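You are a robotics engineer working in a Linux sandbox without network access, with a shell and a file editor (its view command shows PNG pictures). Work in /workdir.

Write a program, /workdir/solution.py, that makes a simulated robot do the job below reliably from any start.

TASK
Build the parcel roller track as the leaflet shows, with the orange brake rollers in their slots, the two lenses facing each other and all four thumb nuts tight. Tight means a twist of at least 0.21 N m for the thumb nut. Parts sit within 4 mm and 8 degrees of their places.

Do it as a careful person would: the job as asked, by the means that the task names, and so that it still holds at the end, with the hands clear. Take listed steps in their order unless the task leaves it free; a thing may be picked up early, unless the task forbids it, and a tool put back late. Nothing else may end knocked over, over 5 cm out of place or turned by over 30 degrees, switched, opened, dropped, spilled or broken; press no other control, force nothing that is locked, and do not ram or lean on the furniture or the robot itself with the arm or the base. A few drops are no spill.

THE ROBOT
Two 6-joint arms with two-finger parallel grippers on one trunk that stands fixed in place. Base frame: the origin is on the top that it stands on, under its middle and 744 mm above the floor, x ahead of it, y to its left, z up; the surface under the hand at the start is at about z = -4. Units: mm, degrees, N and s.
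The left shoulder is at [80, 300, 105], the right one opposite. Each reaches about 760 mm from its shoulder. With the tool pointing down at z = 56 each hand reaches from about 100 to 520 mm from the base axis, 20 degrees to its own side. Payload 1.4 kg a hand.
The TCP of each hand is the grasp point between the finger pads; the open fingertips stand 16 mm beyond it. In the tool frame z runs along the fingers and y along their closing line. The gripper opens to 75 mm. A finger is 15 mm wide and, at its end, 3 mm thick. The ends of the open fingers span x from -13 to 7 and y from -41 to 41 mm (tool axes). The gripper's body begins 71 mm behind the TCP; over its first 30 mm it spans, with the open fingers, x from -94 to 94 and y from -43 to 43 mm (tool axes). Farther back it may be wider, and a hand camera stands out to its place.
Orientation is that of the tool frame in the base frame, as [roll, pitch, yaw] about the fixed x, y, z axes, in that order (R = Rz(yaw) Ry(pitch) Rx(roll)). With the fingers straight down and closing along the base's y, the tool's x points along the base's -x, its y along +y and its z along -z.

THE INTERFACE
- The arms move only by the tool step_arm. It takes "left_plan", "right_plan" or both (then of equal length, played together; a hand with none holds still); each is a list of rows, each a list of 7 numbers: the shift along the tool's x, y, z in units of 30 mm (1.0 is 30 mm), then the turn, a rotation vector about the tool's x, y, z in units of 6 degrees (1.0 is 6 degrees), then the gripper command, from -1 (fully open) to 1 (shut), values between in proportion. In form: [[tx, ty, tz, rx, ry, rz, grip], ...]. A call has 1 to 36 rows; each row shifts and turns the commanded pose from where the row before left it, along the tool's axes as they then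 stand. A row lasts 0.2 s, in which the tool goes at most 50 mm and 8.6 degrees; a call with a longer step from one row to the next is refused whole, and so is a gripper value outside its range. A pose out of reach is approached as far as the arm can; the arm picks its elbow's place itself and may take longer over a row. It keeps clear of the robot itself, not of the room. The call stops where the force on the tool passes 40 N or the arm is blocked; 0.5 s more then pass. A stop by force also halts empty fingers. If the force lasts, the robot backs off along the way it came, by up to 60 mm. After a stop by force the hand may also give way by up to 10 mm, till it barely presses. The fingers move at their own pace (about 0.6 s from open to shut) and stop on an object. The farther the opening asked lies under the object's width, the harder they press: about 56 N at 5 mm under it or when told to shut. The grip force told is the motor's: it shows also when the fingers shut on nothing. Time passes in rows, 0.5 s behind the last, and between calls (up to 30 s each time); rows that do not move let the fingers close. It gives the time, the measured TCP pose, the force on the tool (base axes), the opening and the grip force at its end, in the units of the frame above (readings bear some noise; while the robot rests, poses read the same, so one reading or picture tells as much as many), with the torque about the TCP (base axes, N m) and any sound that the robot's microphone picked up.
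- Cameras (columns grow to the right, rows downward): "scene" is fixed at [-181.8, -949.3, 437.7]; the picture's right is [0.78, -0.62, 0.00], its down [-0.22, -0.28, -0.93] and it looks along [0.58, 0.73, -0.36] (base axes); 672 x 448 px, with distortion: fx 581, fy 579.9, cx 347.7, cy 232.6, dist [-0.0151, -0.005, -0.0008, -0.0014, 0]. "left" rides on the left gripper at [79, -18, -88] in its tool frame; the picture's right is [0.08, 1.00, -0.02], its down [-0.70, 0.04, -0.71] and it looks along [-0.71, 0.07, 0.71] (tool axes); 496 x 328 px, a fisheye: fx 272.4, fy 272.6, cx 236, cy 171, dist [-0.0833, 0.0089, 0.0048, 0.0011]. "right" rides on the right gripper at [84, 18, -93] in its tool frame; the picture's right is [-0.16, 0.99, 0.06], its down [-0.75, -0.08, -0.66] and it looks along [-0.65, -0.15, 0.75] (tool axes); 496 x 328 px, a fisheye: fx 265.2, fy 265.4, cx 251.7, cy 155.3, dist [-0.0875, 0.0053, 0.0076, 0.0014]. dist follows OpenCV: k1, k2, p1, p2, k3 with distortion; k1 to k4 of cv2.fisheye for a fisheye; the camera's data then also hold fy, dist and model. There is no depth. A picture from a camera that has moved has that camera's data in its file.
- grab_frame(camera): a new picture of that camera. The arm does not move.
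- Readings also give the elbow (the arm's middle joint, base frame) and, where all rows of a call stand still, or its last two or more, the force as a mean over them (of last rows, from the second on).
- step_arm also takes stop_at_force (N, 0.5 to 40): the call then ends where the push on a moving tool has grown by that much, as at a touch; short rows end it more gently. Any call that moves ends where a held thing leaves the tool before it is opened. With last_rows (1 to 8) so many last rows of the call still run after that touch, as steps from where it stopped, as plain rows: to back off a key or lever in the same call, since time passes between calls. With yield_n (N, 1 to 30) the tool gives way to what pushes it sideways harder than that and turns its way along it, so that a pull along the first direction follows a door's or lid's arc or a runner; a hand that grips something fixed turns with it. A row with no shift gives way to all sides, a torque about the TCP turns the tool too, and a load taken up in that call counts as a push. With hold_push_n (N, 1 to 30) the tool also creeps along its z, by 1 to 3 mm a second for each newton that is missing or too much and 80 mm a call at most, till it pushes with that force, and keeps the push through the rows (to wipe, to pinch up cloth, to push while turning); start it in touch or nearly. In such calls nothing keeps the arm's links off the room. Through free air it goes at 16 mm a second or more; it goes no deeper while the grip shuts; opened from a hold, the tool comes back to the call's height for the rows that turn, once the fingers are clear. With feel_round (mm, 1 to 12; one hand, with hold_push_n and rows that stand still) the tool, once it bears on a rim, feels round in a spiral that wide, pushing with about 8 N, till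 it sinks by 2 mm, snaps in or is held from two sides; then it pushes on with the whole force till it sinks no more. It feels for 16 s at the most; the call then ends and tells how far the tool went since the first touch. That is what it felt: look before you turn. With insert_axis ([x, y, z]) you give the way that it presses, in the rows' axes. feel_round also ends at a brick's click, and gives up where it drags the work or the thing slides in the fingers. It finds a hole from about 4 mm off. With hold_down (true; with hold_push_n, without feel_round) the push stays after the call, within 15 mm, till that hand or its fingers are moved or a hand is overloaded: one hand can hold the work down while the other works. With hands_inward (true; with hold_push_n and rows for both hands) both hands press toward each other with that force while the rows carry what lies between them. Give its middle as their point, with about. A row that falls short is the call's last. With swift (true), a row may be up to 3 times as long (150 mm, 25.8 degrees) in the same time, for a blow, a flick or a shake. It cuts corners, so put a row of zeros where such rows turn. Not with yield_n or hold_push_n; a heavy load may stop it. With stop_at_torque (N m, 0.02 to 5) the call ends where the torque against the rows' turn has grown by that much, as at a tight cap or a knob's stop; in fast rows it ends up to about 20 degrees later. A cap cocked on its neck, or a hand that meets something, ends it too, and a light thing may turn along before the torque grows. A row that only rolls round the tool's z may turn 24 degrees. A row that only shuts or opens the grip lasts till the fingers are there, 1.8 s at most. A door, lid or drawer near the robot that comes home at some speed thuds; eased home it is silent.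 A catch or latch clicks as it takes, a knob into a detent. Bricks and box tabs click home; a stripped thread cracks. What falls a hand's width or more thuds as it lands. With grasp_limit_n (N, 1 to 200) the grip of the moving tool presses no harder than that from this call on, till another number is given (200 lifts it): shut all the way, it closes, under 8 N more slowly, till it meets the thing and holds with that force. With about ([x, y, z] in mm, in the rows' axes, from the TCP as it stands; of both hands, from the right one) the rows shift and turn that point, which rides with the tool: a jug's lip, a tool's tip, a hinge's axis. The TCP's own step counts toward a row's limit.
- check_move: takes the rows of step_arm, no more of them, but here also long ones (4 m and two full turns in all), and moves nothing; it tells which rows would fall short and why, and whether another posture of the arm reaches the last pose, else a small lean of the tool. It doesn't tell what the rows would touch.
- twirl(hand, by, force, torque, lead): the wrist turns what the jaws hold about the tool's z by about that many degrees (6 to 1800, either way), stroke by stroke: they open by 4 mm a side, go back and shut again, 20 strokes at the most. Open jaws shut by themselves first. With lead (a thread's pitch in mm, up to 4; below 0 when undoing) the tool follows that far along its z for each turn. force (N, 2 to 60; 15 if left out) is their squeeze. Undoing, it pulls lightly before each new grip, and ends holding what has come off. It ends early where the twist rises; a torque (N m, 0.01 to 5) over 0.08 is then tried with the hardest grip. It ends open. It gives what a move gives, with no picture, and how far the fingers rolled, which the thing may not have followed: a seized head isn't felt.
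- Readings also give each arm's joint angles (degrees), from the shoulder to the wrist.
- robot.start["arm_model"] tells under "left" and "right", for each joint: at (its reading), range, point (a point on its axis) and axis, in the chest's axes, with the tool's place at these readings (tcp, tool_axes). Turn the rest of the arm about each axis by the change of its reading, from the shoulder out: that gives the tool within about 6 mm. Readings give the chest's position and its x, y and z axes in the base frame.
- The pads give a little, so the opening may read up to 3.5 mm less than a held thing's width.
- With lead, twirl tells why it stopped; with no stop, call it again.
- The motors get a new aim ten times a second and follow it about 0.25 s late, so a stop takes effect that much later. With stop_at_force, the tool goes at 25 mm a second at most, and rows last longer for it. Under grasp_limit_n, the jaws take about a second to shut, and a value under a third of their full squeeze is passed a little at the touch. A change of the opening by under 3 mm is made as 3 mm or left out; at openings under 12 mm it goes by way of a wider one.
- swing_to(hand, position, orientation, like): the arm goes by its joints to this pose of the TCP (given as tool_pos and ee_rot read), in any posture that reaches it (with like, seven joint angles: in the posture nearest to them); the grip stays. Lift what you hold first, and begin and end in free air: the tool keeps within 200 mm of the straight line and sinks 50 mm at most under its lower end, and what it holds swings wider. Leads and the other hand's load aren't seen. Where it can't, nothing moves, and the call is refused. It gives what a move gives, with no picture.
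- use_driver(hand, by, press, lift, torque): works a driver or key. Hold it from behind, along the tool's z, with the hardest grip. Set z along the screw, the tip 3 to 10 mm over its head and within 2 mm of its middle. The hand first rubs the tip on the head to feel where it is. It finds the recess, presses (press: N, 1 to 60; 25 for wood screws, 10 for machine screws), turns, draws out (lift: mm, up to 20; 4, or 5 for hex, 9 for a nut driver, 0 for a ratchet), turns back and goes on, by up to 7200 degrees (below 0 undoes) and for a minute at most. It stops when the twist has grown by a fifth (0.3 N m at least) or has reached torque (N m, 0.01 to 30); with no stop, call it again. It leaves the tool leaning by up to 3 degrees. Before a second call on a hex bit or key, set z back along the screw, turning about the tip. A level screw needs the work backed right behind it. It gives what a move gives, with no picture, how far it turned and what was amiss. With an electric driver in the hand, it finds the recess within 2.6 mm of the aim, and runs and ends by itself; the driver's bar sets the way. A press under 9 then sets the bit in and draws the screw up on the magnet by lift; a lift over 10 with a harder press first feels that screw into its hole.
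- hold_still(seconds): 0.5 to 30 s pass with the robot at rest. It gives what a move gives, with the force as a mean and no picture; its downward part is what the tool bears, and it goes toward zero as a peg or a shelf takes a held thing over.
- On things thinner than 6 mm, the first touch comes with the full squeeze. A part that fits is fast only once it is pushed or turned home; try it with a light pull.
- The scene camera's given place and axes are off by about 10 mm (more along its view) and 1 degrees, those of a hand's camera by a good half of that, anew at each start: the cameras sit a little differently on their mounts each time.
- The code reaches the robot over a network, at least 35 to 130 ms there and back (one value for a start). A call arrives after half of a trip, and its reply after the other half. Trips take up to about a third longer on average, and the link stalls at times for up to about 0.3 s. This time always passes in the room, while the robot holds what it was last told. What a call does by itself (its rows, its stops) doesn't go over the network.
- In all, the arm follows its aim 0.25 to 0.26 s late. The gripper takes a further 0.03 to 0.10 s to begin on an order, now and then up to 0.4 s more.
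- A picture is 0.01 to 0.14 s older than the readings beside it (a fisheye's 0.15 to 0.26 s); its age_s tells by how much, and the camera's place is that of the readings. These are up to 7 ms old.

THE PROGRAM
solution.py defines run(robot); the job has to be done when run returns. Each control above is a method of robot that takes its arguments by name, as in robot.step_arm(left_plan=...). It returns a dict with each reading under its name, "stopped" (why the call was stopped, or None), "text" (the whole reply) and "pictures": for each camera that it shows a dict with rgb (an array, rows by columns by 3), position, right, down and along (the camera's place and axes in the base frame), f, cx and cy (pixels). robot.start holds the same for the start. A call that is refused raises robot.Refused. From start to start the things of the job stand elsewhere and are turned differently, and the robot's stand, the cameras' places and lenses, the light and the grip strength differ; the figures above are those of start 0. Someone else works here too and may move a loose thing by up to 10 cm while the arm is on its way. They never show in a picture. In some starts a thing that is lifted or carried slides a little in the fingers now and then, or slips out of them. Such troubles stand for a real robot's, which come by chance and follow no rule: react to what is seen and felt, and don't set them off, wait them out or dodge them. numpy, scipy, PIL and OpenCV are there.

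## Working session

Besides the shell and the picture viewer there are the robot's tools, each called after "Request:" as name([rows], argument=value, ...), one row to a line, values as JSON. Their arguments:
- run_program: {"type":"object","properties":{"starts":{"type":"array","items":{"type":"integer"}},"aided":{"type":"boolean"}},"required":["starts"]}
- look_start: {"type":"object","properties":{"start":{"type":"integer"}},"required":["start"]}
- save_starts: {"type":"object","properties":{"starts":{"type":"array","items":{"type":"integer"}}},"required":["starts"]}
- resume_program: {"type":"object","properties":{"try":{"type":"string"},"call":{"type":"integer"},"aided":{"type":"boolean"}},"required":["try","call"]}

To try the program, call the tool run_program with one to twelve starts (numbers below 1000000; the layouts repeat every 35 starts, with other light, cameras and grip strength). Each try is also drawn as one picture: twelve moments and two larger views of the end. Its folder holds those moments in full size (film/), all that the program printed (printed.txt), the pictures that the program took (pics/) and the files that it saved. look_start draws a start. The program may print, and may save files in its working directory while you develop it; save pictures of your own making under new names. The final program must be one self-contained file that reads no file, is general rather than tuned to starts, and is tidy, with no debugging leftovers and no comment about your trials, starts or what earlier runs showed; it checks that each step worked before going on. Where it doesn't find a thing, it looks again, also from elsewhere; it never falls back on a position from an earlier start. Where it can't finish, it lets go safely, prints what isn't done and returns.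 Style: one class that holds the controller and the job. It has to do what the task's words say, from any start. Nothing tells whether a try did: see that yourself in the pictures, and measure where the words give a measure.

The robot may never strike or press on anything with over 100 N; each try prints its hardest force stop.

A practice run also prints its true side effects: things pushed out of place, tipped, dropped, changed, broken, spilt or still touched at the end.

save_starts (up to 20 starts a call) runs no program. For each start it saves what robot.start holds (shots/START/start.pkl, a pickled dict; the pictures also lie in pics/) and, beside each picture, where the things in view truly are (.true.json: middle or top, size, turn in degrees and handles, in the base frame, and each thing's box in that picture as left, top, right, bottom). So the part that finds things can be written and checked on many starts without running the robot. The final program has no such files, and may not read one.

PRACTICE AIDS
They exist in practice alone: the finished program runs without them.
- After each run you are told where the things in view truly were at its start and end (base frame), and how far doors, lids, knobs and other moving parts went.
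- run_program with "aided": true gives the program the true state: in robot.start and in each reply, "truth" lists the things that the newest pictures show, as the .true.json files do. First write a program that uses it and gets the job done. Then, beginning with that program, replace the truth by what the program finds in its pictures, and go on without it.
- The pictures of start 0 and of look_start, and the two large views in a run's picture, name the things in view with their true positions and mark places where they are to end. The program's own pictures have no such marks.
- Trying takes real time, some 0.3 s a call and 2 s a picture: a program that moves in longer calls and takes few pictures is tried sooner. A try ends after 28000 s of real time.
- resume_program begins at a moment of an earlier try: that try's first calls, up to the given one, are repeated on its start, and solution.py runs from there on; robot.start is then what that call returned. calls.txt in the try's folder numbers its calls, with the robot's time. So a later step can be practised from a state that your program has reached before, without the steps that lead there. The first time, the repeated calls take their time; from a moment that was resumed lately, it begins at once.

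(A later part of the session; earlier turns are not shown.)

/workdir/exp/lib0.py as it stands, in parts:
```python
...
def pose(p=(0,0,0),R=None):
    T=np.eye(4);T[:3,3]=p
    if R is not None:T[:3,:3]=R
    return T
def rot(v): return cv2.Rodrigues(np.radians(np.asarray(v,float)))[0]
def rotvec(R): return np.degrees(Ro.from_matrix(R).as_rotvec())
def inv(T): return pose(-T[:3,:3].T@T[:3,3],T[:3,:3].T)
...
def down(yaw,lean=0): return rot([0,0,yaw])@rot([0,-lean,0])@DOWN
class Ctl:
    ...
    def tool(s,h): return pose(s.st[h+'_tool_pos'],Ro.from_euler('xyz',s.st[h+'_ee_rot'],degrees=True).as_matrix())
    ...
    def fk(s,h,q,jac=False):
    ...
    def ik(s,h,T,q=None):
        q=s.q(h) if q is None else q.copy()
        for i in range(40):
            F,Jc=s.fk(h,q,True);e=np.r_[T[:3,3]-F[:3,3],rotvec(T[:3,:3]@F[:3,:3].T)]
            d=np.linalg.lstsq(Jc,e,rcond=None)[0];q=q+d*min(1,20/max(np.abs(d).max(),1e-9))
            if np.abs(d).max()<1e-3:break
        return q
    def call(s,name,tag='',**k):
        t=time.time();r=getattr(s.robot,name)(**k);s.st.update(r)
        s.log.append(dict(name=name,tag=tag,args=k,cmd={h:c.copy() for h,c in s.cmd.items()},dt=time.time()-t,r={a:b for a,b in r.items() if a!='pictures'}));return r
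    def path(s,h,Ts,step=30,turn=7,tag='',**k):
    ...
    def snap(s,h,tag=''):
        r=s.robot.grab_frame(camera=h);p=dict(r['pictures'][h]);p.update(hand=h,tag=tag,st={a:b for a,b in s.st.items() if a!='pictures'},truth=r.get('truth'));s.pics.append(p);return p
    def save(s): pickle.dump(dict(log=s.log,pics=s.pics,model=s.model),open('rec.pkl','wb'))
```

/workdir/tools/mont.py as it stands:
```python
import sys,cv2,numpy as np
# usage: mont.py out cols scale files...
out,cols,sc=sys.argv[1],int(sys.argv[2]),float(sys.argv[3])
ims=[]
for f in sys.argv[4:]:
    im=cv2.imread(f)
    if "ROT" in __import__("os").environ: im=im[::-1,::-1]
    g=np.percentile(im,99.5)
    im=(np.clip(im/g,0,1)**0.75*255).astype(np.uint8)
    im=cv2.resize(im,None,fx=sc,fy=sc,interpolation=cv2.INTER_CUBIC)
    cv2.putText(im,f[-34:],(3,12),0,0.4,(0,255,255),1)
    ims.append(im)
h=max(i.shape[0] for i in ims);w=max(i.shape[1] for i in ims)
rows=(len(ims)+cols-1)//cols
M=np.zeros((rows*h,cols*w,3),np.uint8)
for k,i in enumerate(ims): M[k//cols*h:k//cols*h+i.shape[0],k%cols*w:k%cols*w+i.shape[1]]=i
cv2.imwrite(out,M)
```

```bash
cd /workdir; ls runs/005_start11; cat > exp/an1.py <<'E'
import sys;sys.path.insert(0,'exp')
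from lib0 import *
np.set_printoptions(precision=2,suppress=True,linewidth=200)
for st in (11,12,9):
  d=pickle.load(open(f'runs/005_start{st}/rec.pkl','rb'))
  class R: start=pickle.load(open(f'shots/{st}/start.pkl','rb'))
  h='right'
  for hyp in ('cmd','meas'):
    c=Ctl(R);C=c.tool(h);X=[];Y=[]
    for l in d['log']:
        if h+'_plan' in l['args']:
            D=np.eye(4)
            for r in l['args'][h+'_plan']: D=D@pose(np.array(r[:3])*30,rot(np.array(r[3:6])*6))
            if hyp=='cmd':C=C@D
            else:
                M=c.tool(h)[:3,:3];C=pose(C[:3,3]+M@D[:3,3],M@D[:3,:3]@M.T@C[:3,:3])
        if hyp=='cmd':
            ex=[k for k in l['r'] if k not in R.start and 'mean' not in k and 'allow' not in k]
            if ex: print([(k,l['r'][k]) for k in ex])
        c.st.update(l['r']);q=c.ik(h,c.tool(h));_,Jc=c.fk(h,q,True)
        tau=np.degrees(Jc[:3].T)@np.array(c.st[h+'_ft_force'])/1000+Jc[3:].T@np.array(c.st[h+'_torque'])
        X.append(c.ik(h,C)-q);Y.append(tau)
    X=np.array(X);Y=np.array(Y)
    print(st,hyp)
    res=[]
    for j in range(6):
        p=np.polyfit(X[2:140,j],Y[2:140,j],1);e=(Y[:,j]-np.polyval(p,X[:,j]))/p[0];res.append(e);print(j,p*100,e[2:140].std().round(2),np.sqrt((e[140:]**2).mean()).round(2))
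    if st==11: print(np.c_[X,np.array(res).T][138:])
E
python3 exp/an1.py
```

```text
calls.txt
film
film.png
pics
printed.txt
rec.pkl
solution.py
[('right hand out of reach, approached as far as the arm can', 'row 1 (row 1: joint 4 at its end (1 is at the shoulder); short by 8.0 mm and 4.0 degrees)')]
[('right hand out of reach, approached as far as the arm can', 'row 1 (row 1: joint 4 at its end (1 is at the shoulder); short by 5.0 mm and 3.0 degrees)')]
11 cmd
0 [-20.03  -1.92] 0.84 1.25
1 [-4.1   6.75] 6.81 11.72
2 [-71.1   12.26] 0.42 1.28
3 [-10.09  24.71] 3.32 6.52
4 [-6.25  1.39] 1.39 1.57
5 [-4.66  1.85] 1.16 1.98
[[  0.25   0.48   0.14   0.4    0.37  -0.86  -0.68   3.95   0.21   2.57   0.52   0.53]
 [  0.25   0.47   0.15   0.4    0.36   1.04  -0.94   3.85   0.32   3.26   0.31   1.14]
 [ -0.3    0.25   1.11  -0.93   0.24   1.64   1.01   7.39  -0.26   5.82  -0.83   0.08]
 [ -0.28   0.35   1.    -0.68   0.24   0.85  -0.9   13.77  -0.02   4.45   1.53  -0.52]
 [  0.01   0.34   0.64  -0.17  -0.03  -0.05   0.79   9.36   0.02   3.38  -1.27   0.44]
 [  0.41   1.87  -2.33   2.09  -0.03  -1.68   0.65 -17.98   0.83  -7.83   0.64  -1.13]
 [  0.38   1.7   -2.02   1.38  -0.02  -0.7    0.01 -17.27   0.33  -8.85   2.84  -3.17]
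 [  0.38   1.7   -2.02   1.38  -0.02  -0.7    2.18 -17.77   0.31  -9.17  -1.02  -2.6 ]
 [  0.31   0.28  -0.62   1.51   0.01   2.3    0.16   4.94   1.42   5.12  -1.11   0.2 ]
 [  0.25   0.17  -0.42   1.32  -0.06   0.54  -1.78  22.46   2.06   7.02   1.22   1.04]
 [  0.04   0.33  -1.5    1.51  -0.1    0.23   0.43   8.69   2.46   5.21  -0.64   1.76]
 [ -0.64  -0.51  -0.44  -0.48  -0.42  -2.98   1.44  17.16   2.05   7.94  -0.78   4.46]
 [ -0.49  -0.5   -0.44  -0.12  -0.43  -1.62   0.43  11.46   2.13   9.82  -0.09   3.59]
 [ -0.47  -0.3   -0.85   0.5   -0.78  -0.8   -0.01  -2.62   0.97   2.88   1.81   1.3 ]
 [  0.     2.26  -3.18   1.85  -0.65  -1.5    1.75 -14.92   1.73  -6.76  -0.59  -0.01]
 [ -0.06   2.18  -2.84   1.52  -0.71  -1.26   1.81 -12.11   1.23  -8.08   0.54  -0.92]
 [ -0.37   1.35  -2.     0.79  -0.93  -0.68   2.45  -8.01   0.93  -5.14  -0.34  -1.06]
 [ -0.18  -0.78   0.48  -0.68  -0.86  -1.38  -0.65   3.17   0.42   7.26   2.15   2.99]
 [ -0.14  -0.85   0.56  -0.61  -0.79  -1.34  -0.42  10.36   0.98   8.41   0.63   2.91]
 [ -0.65  -0.13  -0.7    0.43  -0.9   -0.94   0.37   3.75   1.32   4.14   1.32   1.67]
 [ -1.     1.38  -2.24   2.07  -0.88  -3.12   1.16   2.16   1.69  -5.36   2.     0.68]
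 [ -1.01   1.42  -2.3    1.39  -0.89  -1.84   2.43 -10.97   1.02  -5.17   1.39  -1.46]
 [ -0.53   0.52  -1.19   0.45  -0.79  -0.86   1.34   1.81   0.75  -2.2    0.24   0.26]
 [ -0.26   1.46  -2.05   1.58  -0.75   1.79   0.86  -8.95   0.92  -5.84   0.68  -2.47]
 [ -0.26   1.52  -2.15   1.32  -0.74   0.38  -0.54 -14.53   0.39  -8.96   3.75  -2.4 ]
 [ -0.47   0.82  -1.27   0.66  -0.96  -0.62  -0.88   2.01   1.67   3.13   3.2    0.64]]
11 meas
0 [-19.81  -0.63] 0.85 1.34
1 [-4.9   6.38] 5.7 10.03
2 [-70.84  27.99] 0.43 1.91
3 [-7.33 22.25] 4.58 8.81
4 [-6.26  2.31] 1.38 1.8
5 [-4.71  2.12] 1.15 2.02
[[  0.33   0.29   0.45   0.11   0.55  -0.81  -0.7    3.34   0.12   3.64   0.48   0.54]
 [  0.32   0.31   0.42   0.15   0.5    1.08  -0.95   3.23   0.28   4.55   0.31   1.14]
 [ -0.38   0.38   1.06  -1.01   0.07   1.52   1.17   5.95   0.01   7.4   -0.51   0.24]
 [ -0.36   0.47   0.95  -0.76   0.07   0.74  -0.76  11.29   0.26   5.61   1.84  -0.35]
 [ -0.07   0.46   0.59  -0.25  -0.21  -0.17   0.95   7.59   0.29   4.33  -0.95   0.6 ]
 [  0.48   2.06  -2.69   2.29   0.21  -1.64   0.66 -15.64   1.41 -10.53   0.56  -1.08]
 [  0.45   1.89  -2.38   1.58   0.21  -0.66   0.01 -15.02   0.91 -12.19   2.75  -3.11]
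 [  0.45   1.89  -2.38   1.58   0.21  -0.66   2.2  -15.43   0.89 -12.62  -1.09  -2.54]
 [  0.21   0.53  -1.06   1.68  -0.32   2.16   0.33   3.76   2.09   7.11  -0.63   0.37]
 [  0.15   0.43  -0.86   1.49  -0.39   0.41  -1.63  18.46   2.73   9.65   1.69   1.22]
 [ -0.06   0.59  -1.94   1.68  -0.42   0.09   0.6    6.89   3.12   7.23  -0.16   1.94]
 [ -0.72  -0.13  -0.93  -0.26  -0.69  -3.09   1.59  14.01   2.77  10.19  -0.36   4.61]
 [ -0.57  -0.12  -0.93   0.1   -0.7   -1.73   0.57   9.23   2.85  12.91   0.32   3.74]
 [ -0.54   0.08  -1.35   0.71  -1.04  -0.91   0.13  -2.6    1.69   3.6    2.22   1.46]
 [ -0.19   2.85  -3.8    2.13  -1.03  -1.72   2.03 -13.53   2.57  -9.22  -0.06   0.28]
 [ -0.25   2.77  -3.46   1.8   -1.09  -1.48   2.08 -11.17   2.07 -11.16   1.07  -0.62]
 [ -0.56   1.94  -2.62   1.07  -1.31  -0.9    2.72  -7.6    1.77  -7.39   0.19  -0.77]
 [ -0.34  -0.09   0.22  -0.72  -1.22  -1.57  -0.44   2.01   0.9    9.42   2.65   3.22]
 [ -0.3   -0.16   0.3   -0.65  -1.15  -1.53  -0.2    8.05   1.46  11.05   1.14   3.13]
 [ -0.81   0.56  -0.96   0.39  -1.26  -1.13   0.58   2.39   1.8    5.55   1.82   1.91]
 [ -1.1    2.37  -3.09   2.65  -1.15  -3.26   1.33   0.52   2.76  -7.51   2.41   0.9 ]
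 [ -1.11   2.41  -3.15   1.97  -1.15  -1.97   2.62 -10.49   2.09  -7.5    1.8   -1.23]
 [ -0.63   1.51  -2.05   1.03  -1.06  -1.     1.52   0.36   1.82  -3.77   0.66   0.46]
 [ -0.44   2.04  -2.4    1.59  -1.13   1.58   1.11  -8.39   1.49  -7.79   1.21  -2.2 ]
 [ -0.44   2.1   -2.5    1.33  -1.11   0.17  -0.31 -13.07   0.95 -12.18   4.26  -2.11]
 [ -0.64   1.39  -1.62   0.68  -1.34  -0.83  -0.65   0.9    2.24   4.2    3.72   0.91]]
[('right hand out of reach, approached as far as the arm can', 'row 1 (row 1: joint 4 at its end (1 is at the shoulder); short by 7.0 mm and 4.0 degrees)')]
[('right hand out of reach, approached as far as the arm can', 'row 1 (row 1: joint 4 at its end (1 is at the shoulder); short by 4.0 mm and 3.0 degrees)')]
12 cmd
0 [-24.77  -1.17] 0.79 1.08
1 [-5.26  8.02] 5.94 8.93
2 [-60.05  12.96] 0.5 1.71
3 [-0.94 17.94] 36.1 73.31
4 [-6.13  3.69] 1.63 2.58
5 [-6.35  0.88] 0.86 1.56
12 meas
0 [-24.29  -0.79] 0.81 1.22
1 [-7.37  9.19] 4.23 6.93
2 [-59.87  17.53] 0.51 2.34
3 [ 2.   16.46] 16.84 33.03
4 [-5.93  3.73] 1.69 3.27
5 [-6.38  0.9 ] 0.86 1.72
[('right hand out of reach, approached as far as the arm can', 'row 1 (row 1: joint 4 at its end (1 is at the shoulder); short by 7.0 mm and 4.0 degrees)')]
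[('right hand out of reach, approached as far as the arm can', 'row 1 (row 1: joint 4 at its end (1 is at the shoulder); short by 5.0 mm and 3.0 degrees)')]
9 cmd
0 [-2.95 -9.18] 6.05 8.02
1 [-5.95  7.13] 4.8 8.44
2 [-59.61  21.43] 0.6 1.55
3 [-13.78  25.52] 2.34 5.42
4 [-3.92  1.77] 2.31 3.17
5 [-3.79  1.8 ] 1.23 2.42
9 meas
0 [-2.6 -9.1] 6.86 9.07
1 [-8.23  9.07] 3.45 6.66
2 [-60.09  20.92] 0.61 2.02
3 [-13.41  24.46] 2.4 5.74
4 [-3.81  2.28] 2.38 4.02
5 [-3.84  1.99] 1.21 2.66
```

```bash
cd /workdir; cat >> exp/lib0.py <<'E'
    def camT(s,p): return pose(p['position'],Ro.from_matrix(np.c_[p['right'],p['down'],p['along']]).as_matrix())
    def mount(s,h):
        st=s.robot.start;return inv(pose(st[h+'_tool_pos'],Ro.from_euler('xyz',st[h+'_ee_rot'],degrees=True).as_matrix()))@s.camT(st['pictures'][h])
    def margin(s,h,q):
        r=np.array(s.model[h]['range'])[J];return min((q-r[:,0]).min(),(r[:,1]-q).min())
    def lowest(s,T):
        P=np.array([[0,41,16],[0,-41,16],[40,90,-75],[40,-90,-75],[-40,90,-75],[-40,-90,-75],[100,0,-85]]);return (P@T[:3,:3].T+T[:3,3])[:,2].min()
    def lookat(s,h,P,dist,az,el,zmin,tilt=12):
        d=np.array([np.cos(np.radians(az))*np.cos(np.radians(el)),np.sin(np.radians(az))*np.cos(np.radians(el)),-np.sin(np.radians(el))])
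        best=None
        for roll in range(-60,61,15):
            x=np.array([-np.sin(np.radians(az)),np.cos(np.radians(az)),0]);R=np.c_[x,np.cross(d,x),d]@rot([0,0,roll])@rot([-tilt,0,0])
            T=pose(np.array(P)-d*dist,R)@inv(s.mount(h))
            q=s.ik(h,T,np.array([0,25,75,70,90,0.]))
            if np.abs(s.fk(h,q)-T).max()>0.1 or s.margin(h,q)<4 or s.lowest(T)<zmin or T[0,3]<150: continue
            cost=abs(roll)+abs(q[4]-90)*.5
            if best is None or cost<best[0]:best=(cost,q)
        return None if best is None else best[1]
    def jmove(s,h,q,tag=''):
        q0=s.ik(h,s.cmd[h]);n=int(np.ceil(np.abs(q-q0).max()/5))+1
        return s.path(h,[s.fk(h,q0+(q-q0)*i/n) for i in range(1,n+1)],step=45,turn=8.4,tag=tag)
E
cat exp/lib0.py - > solution.py <<'E'
def run(robot):
    c=Ctl(robot);np.set_printoptions(precision=2,suppress=True,linewidth=200)
    tr=robot.start['truth'];b=[t for t in tr if t['name']=='track base'][0]
    h='right'
    def show(tag): print(tag,c.tool(h)[:3,3]-c.cmd[h][:3,3],rotvec(c.tool(h)[:3,:3]@c.cmd[h][:3,:3].T),c.ik(h,c.tool(h))-c.ik(h,c.cmd[h]))
    if abs(b['centre'][0]-298)<1:
        for k in range(4):
            for p in ([400,-400,112],[300,-400,112],[300,-250,112],[400,-250,112]): c.path(h,[pose(p,down(0))])
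            show('trans')
        for k in range(4):
            for y,l in ((50,0),(50,20),(0,20),(0,0)): c.path(h,[pose([400,-250,112],down(y,l))])
            show('rot')
        for k in range(4):
            for p,y in (([400,-400,112],50),([400,-250,112],0)): c.path(h,[pose(p,down(y))])
            show('both')
        for k in range(4):
            for p,y in (([400,-400,112],50),([400,-250,112],0)): c.path(h,[pose(p,down(y))],step=10,turn=2)
            show('bothslow')
    B=pose([*b['centre'][:2],b['foot_top_z'][0]],rot([0,0,b['yaw']]));sc=b['size'][0]/400
    UP=np.array([0,-10,75,70,90,0.])
    c.jmove('left',UP);c.jmove('right',UP)
    for h,sg in(('right',1),('left',-1)):
        views=[]
        for x,y,z,dist in ((0,0,10,330),(150*sg,0,30,200),(160*sg,60,40,170),(160*sg,-60,40,170),(0,0,10,220)):
            for az,el in ((0,60),(45*sg,50),(100*sg,70),(130*sg,45),(-30*sg,65)):
                views.append(((B@[x*sc,y*sc,z,1])[:3],dist,az,el,105,'base'))
        for t in tr:
            if t['centre'][1]*sg<0 and t['name'] not in('track base','roller'):
                for az,el in ((0,55),(70,65),(-70,65)): views.append((t['centre'],190 if t['name']!='end stop' else 220,az,el,105,t['name']))
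        for P,dist,az,el,zmin,tag in views:
            q=c.lookat(h,P,dist,az,el,zmin)
            if q is None or c.fk(h,q)[0,3]>500: continue
            q0=c.ik(h,c.cmd[h])
            if min(c.lowest(c.fk(h,q0+(q-q0)*u)) for u in np.linspace(0,1,10))<100:
                m=(q+q0)/2;m[1]-=20;c.jmove(h,m)
            r=c.jmove(h,q)
            if r['stopped'] or 'out of reach' in r['text']: print(r['text'][-300:]);c.cmd[h]=c.tool(h)
            c.call('hold_still',seconds=1);c.snap(h,tag)
        c.jmove(h,UP);show('end')
    c.save()
E
```

```text
(no output)
```

Request:
run_program(starts=[11,12,7], aided=true)

```text
start 11: the program ran to its end; ended at 187 s after 79 calls; force stops 0; side effects: none; picture: runs/006_start11/film.png
truly, at the start (base frame, mm): track base middle [298.0, -90.0, 40.0], turned -88.0 degrees; slotted rail middle [436.0, 57.0, 17.0], turned -79.0 degrees; guide bar middle [496.0, 135.0, 10.0], turned -87.0 degrees; slotted rail middle [439.0, -302.0, 17.0], turned -84.0 degrees; guide bar middle [497.0, -301.0, 10.0], turned -84.0 degrees; roller middle [274.0, 342.0, 19.0], turned -88.0 degrees; roller middle [308.0, -522.0, 19.0], turned -84.0 degrees; roller middle [277.0, 226.0, 19.0], turned -88.0 degrees; roller middle [289.0, -349.0, 19.0], turned -84.0 degrees; brake roller middle [278.0, 168.0, 19.0], turned -88.0 degrees; roller middle [302.0, -465.0, 19.0], turned -84.0 degrees; brake roller middle [275.0, 284.0, 19.0], turned -88.0 degrees; roller middle [296.0, -407.0, 19.0], turned -84.0 degrees; end stop middle [374.0, -617.0, 43.0], turned 98.0 degrees; light sensor middle [215.0, 413.0, 25.0], turned 64.0 degrees; reflector middle [396.0, 363.0, 25.0], turned 131.0 degrees
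truly, at the end (base frame, mm): track base middle [298.0, -90.0, 40.0], turned -88.0 degrees; slotted rail middle [436.0, 57.0, 17.0], turned -79.0 degrees; guide bar middle [496.0, 135.0, 10.0], turned -87.0 degrees; slotted rail middle [439.0, -302.0, 17.0], turned -84.0 degrees; guide bar middle [497.0, -301.0, 10.0], turned -84.0 degrees; roller middle [274.0, 342.0, 19.0], turned -88.0 degrees; roller middle [308.0, -522.0, 19.0], turned -84.0 degrees; roller middle [277.0, 226.0, 19.0], turned -88.0 degrees; roller middle [289.0, -349.0, 19.0], turned -84.0 degrees; brake roller middle [278.0, 168.0, 19.0], turned -88.0 degrees; roller middle [302.0, -465.0, 19.0], turned -84.0 degrees; brake roller middle [275.0, 284.0, 19.0], turned -88.0 degrees; roller middle [296.0, -407.0, 19.0], turned -84.0 degrees; end stop middle [374.0, -617.0, 43.0], turned 98.0 degrees; light sensor middle [215.0, 413.0, 25.0], turned 64.0 degrees; reflector middle [396.0, 363.0, 25.0], turned 131.0 degrees
trans [ 0.8  5.  -0.5] [ 0.69 -1.5  -0.59] [ 0.45 -1.28  1.73 -2.03 -0.47  1.04]
trans [1.2 5.8 0.8] [ 0.69 -1.6  -0.59] [ 0.56 -1.25  1.37 -1.81 -0.45  1.16]
trans [0.4 5.  1. ] [ 0.69 -1.5  -0.49] [ 0.47 -1.36  1.5  -1.73 -0.47  0.96]
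trans [0.7 3.9 0.5] [ 0.59 -1.2  -0.49] [ 0.32 -1.01  1.16 -1.42 -0.42  0.82]
rot [ 6.3  1.  -2.2] [-0.48 -2.8   0.69] [ 0.46 -1.22  1.84 -3.34  0.85 -0.25]
rot [ 5.4  0.6 -2.1] [-0.39 -2.6   0.59] [ 0.36 -1.26  1.9  -3.17  0.72 -0.25]
rot [ 6.2  1.3 -1.1] [-0.48 -2.7   0.79] [ 0.51 -1.13  1.47 -2.96  0.83 -0.3 ]
rot [ 6.5  1.4 -1.5] [-0.29 -2.6   0.59] [ 0.41 -0.98  1.36 -2.92  0.62 -0.2 ]
both [-0.5 -4.1  1.9] [-0.08 -0.8   2.6 ] [-0.23 -0.99  0.86 -0.67  0.16 -2.83]
both [-1.7 -5.2  0.8] [-0.09 -0.5   2.5 ] [-0.39 -1.02  1.2  -0.68  0.14 -2.89]
both [-0.4 -4.6  2.8] [-0.08 -0.9   2.5 ] [-0.31 -1.07  0.76 -0.58  0.17 -2.81]
both [-2.4 -4.9  2. ] [-0.09 -0.5   2.7 ] [-0.31 -1.16  1.14 -0.47  0.14 -3.01]
bothslow [-1.9 -4.8  1.6] [ 0.01 -0.6   1.  ] [-0.53 -1.18  1.24 -0.66  0.06 -1.53]
bothslow [-2.1 -3.   1.1] [-0.09 -0.5   1.2 ] [-0.2  -1.06  1.2  -0.63  0.15 -1.4 ]
bothslow [-1.9 -2.3  1.2] [ 0.01 -0.6   1.1 ] [-0.15 -1.11  1.23 -0.72  0.06 -1.25]
bothslow [-1.9 -3.6  2.5] [ 0.01 -0.7   1.3 ] [-0.32 -1.23  1.09 -0.56  0.07 -1.62]
end [-4.47  4.75  1.07] [ 1.86  0.56 -0.67] [ 0.24 -0.12 -0.59  1.26 -0.68  1.95]
end [-2.9   2.02 -7.14] [ 2.    1.96 -1.12] [ 0.4   0.38  0.45  1.11  0.93 -1.9 ]

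start 12: the program ran to its end; ended at 76 s after 32 calls; force stops 0; side effects: none; picture: runs/006_start12/film.png
truly, at the start (base frame, mm): track base middle [310.0, -28.0, 37.0], turned -81.0 degrees; slotted rail middle [425.0, 151.0, 14.0], turned -87.0 degrees; guide bar middle [482.0, 231.0, 6.0], turned -85.0 degrees; slotted rail middle [495.0, -225.0, 14.0], turned -73.0 degrees; guide bar middle [546.0, -200.0, 6.0], turned -81.0 degrees; roller middle [217.0, 409.0, 16.0], turned -97.0 degrees; roller middle [383.0, -441.0, 16.0], turned -82.0 degrees; roller middle [201.0, 293.0, 16.0], turned -97.0 degrees; roller middle [358.0, -266.0, 16.0], turned -82.0 degrees; brake roller middle [194.0, 234.0, 16.0], turned -97.0 degrees; roller middle [375.0, -383.0, 16.0], turned -82.0 degrees; brake roller middle [209.0, 351.0, 16.0], turned -97.0 degrees; roller middle [366.0, -324.0, 16.0], turned -82.0 degrees; end stop middle [401.0, -538.0, 40.0], turned 64.0 degrees; light sensor middle [537.0, 346.0, 22.0], turned -106.0 degrees; reflector middle [296.0, 491.0, 22.0], turned 105.0 degrees
truly, at the end (base frame, mm): track base middle [310.0, -28.0, 37.0], turned -81.0 degrees; slotted rail middle [425.0, 151.0, 14.0], turned -87.0 degrees; guide bar middle [482.0, 231.0, 6.0], turned -85.0 degrees; slotted rail middle [495.0, -225.0, 14.0], turned -73.0 degrees; guide bar middle [546.0, -200.0, 6.0], turned -81.0 degrees; roller middle [217.0, 409.0, 16.0], turned -97.0 degrees; roller middle [383.0, -441.0, 16.0], turned -82.0 degrees; roller middle [201.0, 293.0, 16.0], turned -97.0 degrees; roller middle [358.0, -266.0, 16.0], turned -82.0 degrees; brake roller middle [194.0, 234.0, 16.0], turned -97.0 degrees; roller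 middle [375.0, -383.0, 16.0], turned -82.0 degrees; brake roller middle [209.0, 351.0, 16.0], turned -97.0 degrees; roller middle [366.0, -324.0, 16.0], turned -82.0 degrees; end stop middle [401.0, -538.0, 40.0], turned 64.0 degrees; light sensor middle [537.0, 346.0, 22.0], turned -106.0 degrees; reflector middle [296.0, 491.0, 22.0], turned 105.0 degrees
end [-0.9   1.1  -2.99] [ 1.51  1.08 -0.53] [-0.52  0.49 -0.25  0.83 -1.07  1.06]
end [ -2.69   1.81 -12.87] [ 2.04  2.94 -1.24] [ 0.45  0.59  1.29  1.05  0.92 -1.97]

start 7: the program ran to its end; ended at 81 s after 34 calls; force stops 0; side effects: none; picture: runs/006_start7/film.png
truly, at the start (base frame, mm): track base middle [282.0, 73.0, 35.0], turned -82.0 degrees; slotted rail middle [449.0, 321.0, 11.0], turned -88.0 degrees; guide bar middle [527.0, 152.0, 4.0], turned -82.0 degrees; slotted rail middle [458.0, -160.0, 11.0], turned -91.0 degrees; guide bar middle [527.0, -155.0, 4.0], turned -82.0 degrees; roller middle [249.0, 507.0, 14.0], turned -71.0 degrees; roller middle [330.0, -350.0, 14.0], turned -89.0 degrees; roller middle [288.0, 397.0, 14.0], turned -71.0 degrees; roller middle [326.0, -177.0, 14.0], turned -89.0 degrees; brake roller middle [307.0, 342.0, 14.0], turned -71.0 degrees; roller middle [329.0, -294.0, 14.0], turned -89.0 degrees; brake roller middle [268.0, 452.0, 14.0], turned -71.0 degrees; roller middle [327.0, -235.0, 14.0], turned -89.0 degrees; end stop middle [233.0, -422.0, 38.0], turned 120.0 degrees; light sensor middle [183.0, 592.0, 19.0], turned -79.0 degrees; reflector middle [550.0, 408.0, 19.0], turned -60.0 degrees
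truly, at the end (base frame, mm): track base middle [282.0, 73.0, 35.0], turned -82.0 degrees; slotted rail middle [449.0, 321.0, 11.0], turned -88.0 degrees; guide bar middle [527.0, 152.0, 4.0], turned -82.0 degrees; slotted rail middle [458.0, -160.0, 11.0], turned -91.0 degrees; guide bar middle [527.0, -155.0, 4.0], turned -82.0 degrees; roller middle [249.0, 507.0, 14.0], turned -71.0 degrees; roller middle [330.0, -350.0, 14.0], turned -89.0 degrees; roller middle [288.0, 397.0, 14.0], turned -71.0 degrees; roller middle [326.0, -177.0, 14.0], turned -89.0 degrees; brake roller middle [307.0, 342.0, 14.0], turned -71.0 degrees; roller middle [329.0, -294.0, 14.0], turned -89.0 degrees; brake roller middle [268.0, 452.0, 14.0], turned -71.0 degrees; roller middle [327.0, -235.0, 14.0], turned -89.0 degrees; end stop middle [233.0, -422.0, 38.0], turned 120.0 degrees; light sensor middle [183.0, 592.0, 19.0], turned -79.0 degrees; reflector middle [550.0, 408.0, 19.0], turned -60.0 degrees
end [ -3.79  -1.74 -11.8 ] [ 1.28  2.57 -1.23] [-0.84  0.17  1.54  0.87 -0.65  1.15]
end [ -1.45  -3.45 -12.92] [-1.8   2.87  0.65] [-0.09  0.75  1.23  0.88 -0.91  1.64]
```

```bash
cd /workdir; ls runs/006_start11/pics/*.png | wc -l; cat runs/006_start11/printed.txt
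```

```text
12
trans [ 0.8  5.  -0.5] [ 0.69 -1.5  -0.59] [ 0.45 -1.28  1.73 -2.03 -0.47  1.04]
trans [1.2 5.8 0.8] [ 0.69 -1.6  -0.59] [ 0.56 -1.25  1.37 -1.81 -0.45  1.16]
trans [0.4 5.  1. ] [ 0.69 -1.5  -0.49] [ 0.47 -1.36  1.5  -1.73 -0.47  0.96]
trans [0.7 3.9 0.5] [ 0.59 -1.2  -0.49] [ 0.32 -1.01  1.16 -1.42 -0.42  0.82]
rot [ 6.3  1.  -2.2] [-0.48 -2.8   0.69] [ 0.46 -1.22  1.84 -3.34  0.85 -0.25]
rot [ 5.4  0.6 -2.1] [-0.39 -2.6   0.59] [ 0.36 -1.26  1.9  -3.17  0.72 -0.25]
rot [ 6.2  1.3 -1.1] [-0.48 -2.7   0.79] [ 0.51 -1.13  1.47 -2.96  0.83 -0.3 ]
rot [ 6.5  1.4 -1.5] [-0.29 -2.6   0.59] [ 0.41 -0.98  1.36 -2.92  0.62 -0.2 ]
both [-0.5 -4.1  1.9] [-0.08 -0.8   2.6 ] [-0.23 -0.99  0.86 -0.67  0.16 -2.83]
both [-1.7 -5.2  0.8] [-0.09 -0.5   2.5 ] [-0.39 -1.02  1.2  -0.68  0.14 -2.89]
both [-0.4 -4.6  2.8] [-0.08 -0.9   2.5 ] [-0.31 -1.07  0.76 -0.58  0.17 -2.81]
both [-2.4 -4.9  2. ] [-0.09 -0.5   2.7 ] [-0.31 -1.16  1.14 -0.47  0.14 -3.01]
bothslow [-1.9 -4.8  1.6] [ 0.01 -0.6   1.  ] [-0.53 -1.18  1.24 -0.66  0.06 -1.53]
bothslow [-2.1 -3.   1.1] [-0.09 -0.5   1.2 ] [-0.2  -1.06  1.2  -0.63  0.15 -1.4 ]
bothslow [-1.9 -2.3  1.2] [ 0.01 -0.6   1.1 ] [-0.15 -1.11  1.23 -0.72  0.06 -1.25]
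bothslow [-1.9 -3.6  2.5] [ 0.01 -0.7   1.3 ] [-0.32 -1.23  1.09 -0.56  0.07 -1.62]
end [-4.47  4.75  1.07] [ 1.86  0.56 -0.67] [ 0.24 -0.12 -0.59  1.26 -0.68  1.95]
end [-2.9   2.02 -7.14] [ 2.    1.96 -1.12] [ 0.4   0.38  0.45  1.11  0.93 -1.9 ]
```

```bash
cd /workdir; cat >> exp/lib0.py <<'E'
    def fkv(s,h,Q):
        m=s.model[h];T=np.tile(pose([0,0,105]),(len(Q),1,1))
        for k,j in enumerate(J):
            a=np.array(m['axis'][j]);a/=np.linalg.norm(a);p=np.array(m['point'][j])
            R=Ro.from_rotvec(np.radians(Q[:,k]-m['at'][j])[:,None]*a).as_matrix();D=np.tile(np.eye(4),(len(Q),1,1));D[:,:3,:3]=R;D[:,:3,3]=p-R@p;T=T@D
        return T@pose(m['tcp'],Ro.from_matrix(np.array(m['tool_axes']).T).as_matrix())
    def bank(s,h,n=150000):
        rng=np.random.default_rng(1);Q=rng.uniform([-110,-40,40,50,30,-112],[110,65,140,84,150,112],(n,6))
        T=s.fkv(h,Q)
        P=np.array([[0,41,16,1],[0,-41,16,1],[40,90,-75,1],[40,-90,-75,1],[-40,90,-75,1],[-40,-90,-75,1],[100,0,-85,1]]);W=np.einsum('nij,pj->npi',T,P)
        ok=(W[:,:,2].min(1)>105)&(W[:,:,0].min(1)>130)&(W[:,:,0].max(1)<540)&(T[:,1,3]*(1 if h=='left' else -1)>-130)
        return Q[ok],T[ok]@s.mount(h)
    def pickview(s,bank,P,dist,az,el):
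        Q,C=bank;v=np.array(P)-C[:,:3,3];r=np.linalg.norm(v,axis=1);v/=r[:,None]
        d=np.array([np.cos(np.radians(az))*np.cos(np.radians(el)),np.sin(np.radians(az))*np.cos(np.radians(el)),-np.sin(np.radians(el))])
        aim=C[:,:3,:3]@[0,-np.sin(.3),np.cos(.3)]
        cost=(np.degrees(np.arccos((aim*v).sum(1)))/5)**2+(np.degrees(np.arccos(v@d))/12)**2+((r-dist)/30)**2
        k=cost.argmin();return Q[k],cost[k]
E
cat exp/lib0.py - > solution.py <<'E'
def run(robot):
    c=Ctl(robot);np.set_printoptions(precision=2,suppress=True,linewidth=200)
    tr=robot.start['truth'];b=[t for t in tr if t['name']=='track base'][0]
    B=pose([*b['centre'][:2],b['foot_top_z'][0]],rot([0,0,b['yaw']]));sc=b['size'][0]/400
    UP=np.array([-35,-10,75,70,90,0.])
    c.jmove('left',UP);c.jmove('right',UP)
    for h,sg in(('right',1),('left',-1)):
        views=[];t0=time.time();bank=c.bank(h);print('bank',time.time()-t0,len(bank[0]))
        for x,y,z,dist in ((0,0,10,330),(150*sg,0,30,200),(160*sg,60,40,130),(160*sg,-60,40,130),(0,0,10,220)):
            for az,el in ((0,45),(45*sg,30),(90*sg,50),(140*sg,50),(0,85)):
                views.append(((B@[x*sc,y*sc,z,1])[:3],dist,az,el,'base'))
        seen=set()
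        for t in tr:
            if t['centre'][1]*sg<0 and t['name'] not in('track base',) and t['name'] not in seen:
                seen.add(t['name'])
                for az,el in ((0,55),(70,45),(-70,45)): views.append((t['centre'],150,az,el,t['name']))
        for P,dist,az,el,tag in views:
            q,cost=c.pickview(bank,P,dist,az,el)
            q0=c.ik(h,c.cmd[h])
            if min(c.lowest(c.fk(h,q0+(q-q0)*u)) for u in np.linspace(0,1,10))<100:
                m=(q+q0)/2;m[2]-=20;c.jmove(h,m)
            r=c.jmove(h,q)
            if r['stopped'] or 'out of reach' in r['text']: print(r['stopped'],[v for k,v in r.items() if 'reach' in k]);c.cmd[h]=c.tool(h)
            c.call('hold_still',seconds=1);c.snap(h,tag)
        c.jmove(h,UP)
    c.save()
E
```

```text
(no output)
```

Request:
run_program(starts=[11,12,19,28], aided=true)

```text
start 11: the program ran to its end; ended at 484 s after 256 calls; force stops 0; side effects: none; picture: runs/007_start11/film.png
truly, at the start (base frame, mm): track base middle [298.0, -90.0, 40.0], turned -88.0 degrees; slotted rail middle [436.0, 57.0, 17.0], turned -79.0 degrees; guide bar middle [496.0, 135.0, 10.0], turned -87.0 degrees; slotted rail middle [439.0, -302.0, 17.0], turned -84.0 degrees; guide bar middle [497.0, -301.0, 10.0], turned -84.0 degrees; roller middle [274.0, 342.0, 19.0], turned -88.0 degrees; roller middle [308.0, -522.0, 19.0], turned -84.0 degrees; roller middle [277.0, 226.0, 19.0], turned -88.0 degrees; roller middle [289.0, -349.0, 19.0], turned -84.0 degrees; brake roller middle [278.0, 168.0, 19.0], turned -88.0 degrees; roller middle [302.0, -465.0, 19.0], turned -84.0 degrees; brake roller middle [275.0, 284.0, 19.0], turned -88.0 degrees; roller middle [296.0,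 -407.0, 19.0], turned -84.0 degrees; end stop middle [374.0, -617.0, 43.0], turned 98.0 degrees; light sensor middle [215.0, 413.0, 25.0], turned 64.0 degrees; reflector middle [396.0, 363.0, 25.0], turned 131.0 degrees
truly, at the end (base frame, mm): track base middle [298.0, -90.0, 40.0], turned -88.0 degrees; slotted rail middle [436.0, 57.0, 17.0], turned -79.0 degrees; guide bar middle [496.0, 135.0, 10.0], turned -87.0 degrees; slotted rail middle [439.0, -302.0, 17.0], turned -84.0 degrees; guide bar middle [497.0, -301.0, 10.0], turned -84.0 degrees; roller middle [274.0, 342.0, 19.0], turned -88.0 degrees; roller middle [308.0, -522.0, 19.0], turned -84.0 degrees; roller middle [277.0, 226.0, 19.0], turned -88.0 degrees; roller middle [289.0, -349.0, 19.0], turned -84.0 degrees; brake roller middle [278.0, 168.0, 19.0], turned -88.0 degrees; roller middle [302.0, -465.0, 19.0], turned -84.0 degrees; brake roller middle [275.0, 284.0, 19.0], turned -88.0 degrees; roller middle [296.0, -407.0, 19.0], turned -84.0 degrees; end stop middle [374.0, -617.0, 43.0], turned 98.0 degrees; light sensor middle [215.0, 413.0, 25.0], turned 64.0 degrees; reflector middle [396.0, 363.0, 25.0], turned 131.0 degrees
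bank 0.47594738006591797 31882
bank 0.561255693435669 31879

start 12: the program ran to its end; ended at 460 s after 255 calls; force stops 0; side effects: none; picture: runs/007_start12/film.png
truly, at the start (base frame, mm): track base middle [310.0, -28.0, 37.0], turned -81.0 degrees; slotted rail middle [425.0, 151.0, 14.0], turned -87.0 degrees; guide bar middle [482.0, 231.0, 6.0], turned -85.0 degrees; slotted rail middle [495.0, -225.0, 14.0], turned -73.0 degrees; guide bar middle [546.0, -200.0, 6.0], turned -81.0 degrees; roller middle [217.0, 409.0, 16.0], turned -97.0 degrees; roller middle [383.0, -441.0, 16.0], turned -82.0 degrees; roller middle [201.0, 293.0, 16.0], turned -97.0 degrees; roller middle [358.0, -266.0, 16.0], turned -82.0 degrees; brake roller middle [194.0, 234.0, 16.0], turned -97.0 degrees; roller middle [375.0, -383.0, 16.0], turned -82.0 degrees; brake roller middle [209.0, 351.0, 16.0], turned -97.0 degrees; roller middle [366.0, -324.0, 16.0], turned -82.0 degrees; end stop middle [401.0, -538.0, 40.0], turned 64.0 degrees; light sensor middle [537.0, 346.0, 22.0], turned -106.0 degrees; reflector middle [296.0, 491.0, 22.0], turned 105.0 degrees
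truly, at the end (base frame, mm): track base middle [310.0, -28.0, 37.0], turned -81.0 degrees; slotted rail middle [425.0, 151.0, 14.0], turned -87.0 degrees; guide bar middle [482.0, 231.0, 6.0], turned -85.0 degrees; slotted rail middle [495.0, -225.0, 14.0], turned -73.0 degrees; guide bar middle [546.0, -200.0, 6.0], turned -81.0 degrees; roller middle [217.0, 409.0, 16.0], turned -97.0 degrees; roller middle [383.0, -441.0, 16.0], turned -82.0 degrees; roller middle [201.0, 293.0, 16.0], turned -97.0 degrees; roller middle [358.0, -266.0, 16.0], turned -82.0 degrees; brake roller middle [194.0, 234.0, 16.0], turned -97.0 degrees; roller middle [375.0, -383.0, 16.0], turned -82.0 degrees; brake roller middle [209.0, 351.0, 16.0], turned -97.0 degrees; roller middle [366.0, -324.0, 16.0], turned -82.0 degrees; end stop middle [401.0, -538.0, 40.0], turned 64.0 degrees; light sensor middle [537.0, 346.0, 22.0], turned -106.0 degrees; reflector middle [296.0, 491.0, 22.0], turned 105.0 degrees
bank 0.5011622905731201 31883
bank 0.38695263862609863 31886

start 19: the program ran to its end; ended at 479 s after 256 calls; force stops 0; side effects: none; picture: runs/007_start19/film.png
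truly, at the start (base frame, mm): track base middle [250.0, -1.0, 36.0], turned -86.0 degrees; slotted rail middle [372.0, 173.0, 13.0], turned -90.0 degrees; guide bar middle [426.0, 227.0, 6.0], turned -88.0 degrees; slotted rail middle [406.0, -243.0, 13.0], turned -85.0 degrees; guide bar middle [455.0, -218.0, 6.0], turned -83.0 degrees; roller middle [244.0, 430.0, 16.0], turned -83.0 degrees; roller middle [227.0, -421.0, 16.0], turned -91.0 degrees; roller middle [259.0, 316.0, 16.0], turned -83.0 degrees; roller middle [231.0, -248.0, 16.0], turned -91.0 degrees; brake roller middle [266.0, 259.0, 16.0], turned -83.0 degrees; roller middle [229.0, -363.0, 16.0], turned -91.0 degrees; brake roller middle [252.0, 373.0, 16.0], turned -83.0 degrees; roller middle [230.0, -306.0, 16.0], turned -91.0 degrees; end stop middle [255.0, -505.0, 39.0], turned 80.0 degrees; light sensor middle [538.0, 395.0, 21.0], turned 168.0 degrees; reflector middle [369.0, 435.0, 21.0], turned 110.0 degrees
truly, at the end (base frame, mm): track base middle [250.0, -1.0, 36.0], turned -86.0 degrees; slotted rail middle [372.0, 173.0, 13.0], turned -90.0 degrees; guide bar middle [426.0, 227.0, 6.0], turned -88.0 degrees; slotted rail middle [406.0, -243.0, 13.0], turned -85.0 degrees; guide bar middle [455.0, -218.0, 6.0], turned -83.0 degrees; roller middle [244.0, 430.0, 16.0], turned -83.0 degrees; roller middle [227.0, -421.0, 16.0], turned -91.0 degrees; roller middle [259.0, 316.0, 16.0], turned -83.0 degrees; roller middle [231.0, -248.0, 16.0], turned -91.0 degrees; brake roller middle [266.0, 259.0, 16.0], turned -83.0 degrees; roller middle [229.0, -363.0, 16.0], turned -91.0 degrees; brake roller middle [252.0, 373.0, 16.0], turned -83.0 degrees; roller middle [230.0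, -306.0, 16.0], turned -91.0 degrees; end stop middle [255.0, -505.0, 39.0], turned 80.0 degrees; light sensor middle [538.0, 395.0, 21.0], turned 168.0 degrees; reflector middle [369.0, 435.0, 21.0], turned 110.0 degrees
bank 0.4520742893218994 31880
bank 0.4164106845855713 31876

start 28: the program ran to its end; ended at 522 s after 261 calls; force stops 0; side effects: none; picture: runs/007_start28/film.png
truly, at the start (base frame, mm): track base middle [320.0, -7.0, 39.0], turned -99.0 degrees; slotted rail middle [486.0, 200.0, 16.0], turned -101.0 degrees; guide bar middle [538.0, 168.0, 9.0], turned -104.0 degrees; slotted rail middle [415.0, -176.0, 16.0], turned -101.0 degrees; guide bar middle [458.0, -194.0, 9.0], turned -99.0 degrees; roller middle [363.0, 449.0, 19.0], turned -88.0 degrees; roller middle [225.0, -411.0, 19.0], turned -98.0 degrees; roller middle [368.0, 334.0, 19.0], turned -88.0 degrees; roller middle [250.0, -239.0, 19.0], turned -98.0 degrees; brake roller middle [370.0, 276.0, 19.0], turned -88.0 degrees; roller middle [233.0, -354.0, 19.0], turned -98.0 degrees; brake roller middle [365.0, 391.0, 19.0], turned -88.0 degrees; roller middle [242.0, -296.0, 19.0], turned -98.0 degrees; end stop middle [255.0, -502.0, 42.0], turned 90.0 degrees; light sensor middle [414.0, 524.0, 24.0], turned 109.0 degrees; reflector middle [510.0, 418.0, 24.0], turned 81.0 degrees
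truly, at the end (base frame, mm): track base middle [320.0, -7.0, 39.0], turned -99.0 degrees; slotted rail middle [486.0, 200.0, 16.0], turned -101.0 degrees; guide bar middle [538.0, 168.0, 9.0], turned -104.0 degrees; slotted rail middle [415.0, -176.0, 16.0], turned -101.0 degrees; guide bar middle [458.0, -194.0, 9.0], turned -99.0 degrees; roller middle [363.0, 449.0, 19.0], turned -88.0 degrees; roller middle [225.0, -411.0, 19.0], turned -98.0 degrees; roller middle [368.0, 334.0, 19.0], turned -88.0 degrees; roller middle [250.0, -239.0, 19.0], turned -98.0 degrees; brake roller middle [370.0, 276.0, 19.0], turned -88.0 degrees; roller middle [233.0, -354.0, 19.0], turned -98.0 degrees; brake roller middle [365.0, 391.0, 19.0], turned -88.0 degrees; roller middle [242.0, -296.0, 19.0], turned -98.0 degrees; end stop middle [255.0, -502.0, 42.0], turned 90.0 degrees; light sensor middle [414.0, 524.0, 24.0], turned 109.0 degrees; reflector middle [510.0, 418.0, 24.0], turned 81.0 degrees
bank 0.4565470218658447 31878
bank 0.4407060146331787 31875
```

```bash
cd /workdir; ls runs/007_start28/pics/*.png | wc -l; python3 tools/mont.py tmp/a.png 4 1 $(ls runs/007_start28/pics/*right.png | tail -n +2 | head -24)
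```

```text
83
```

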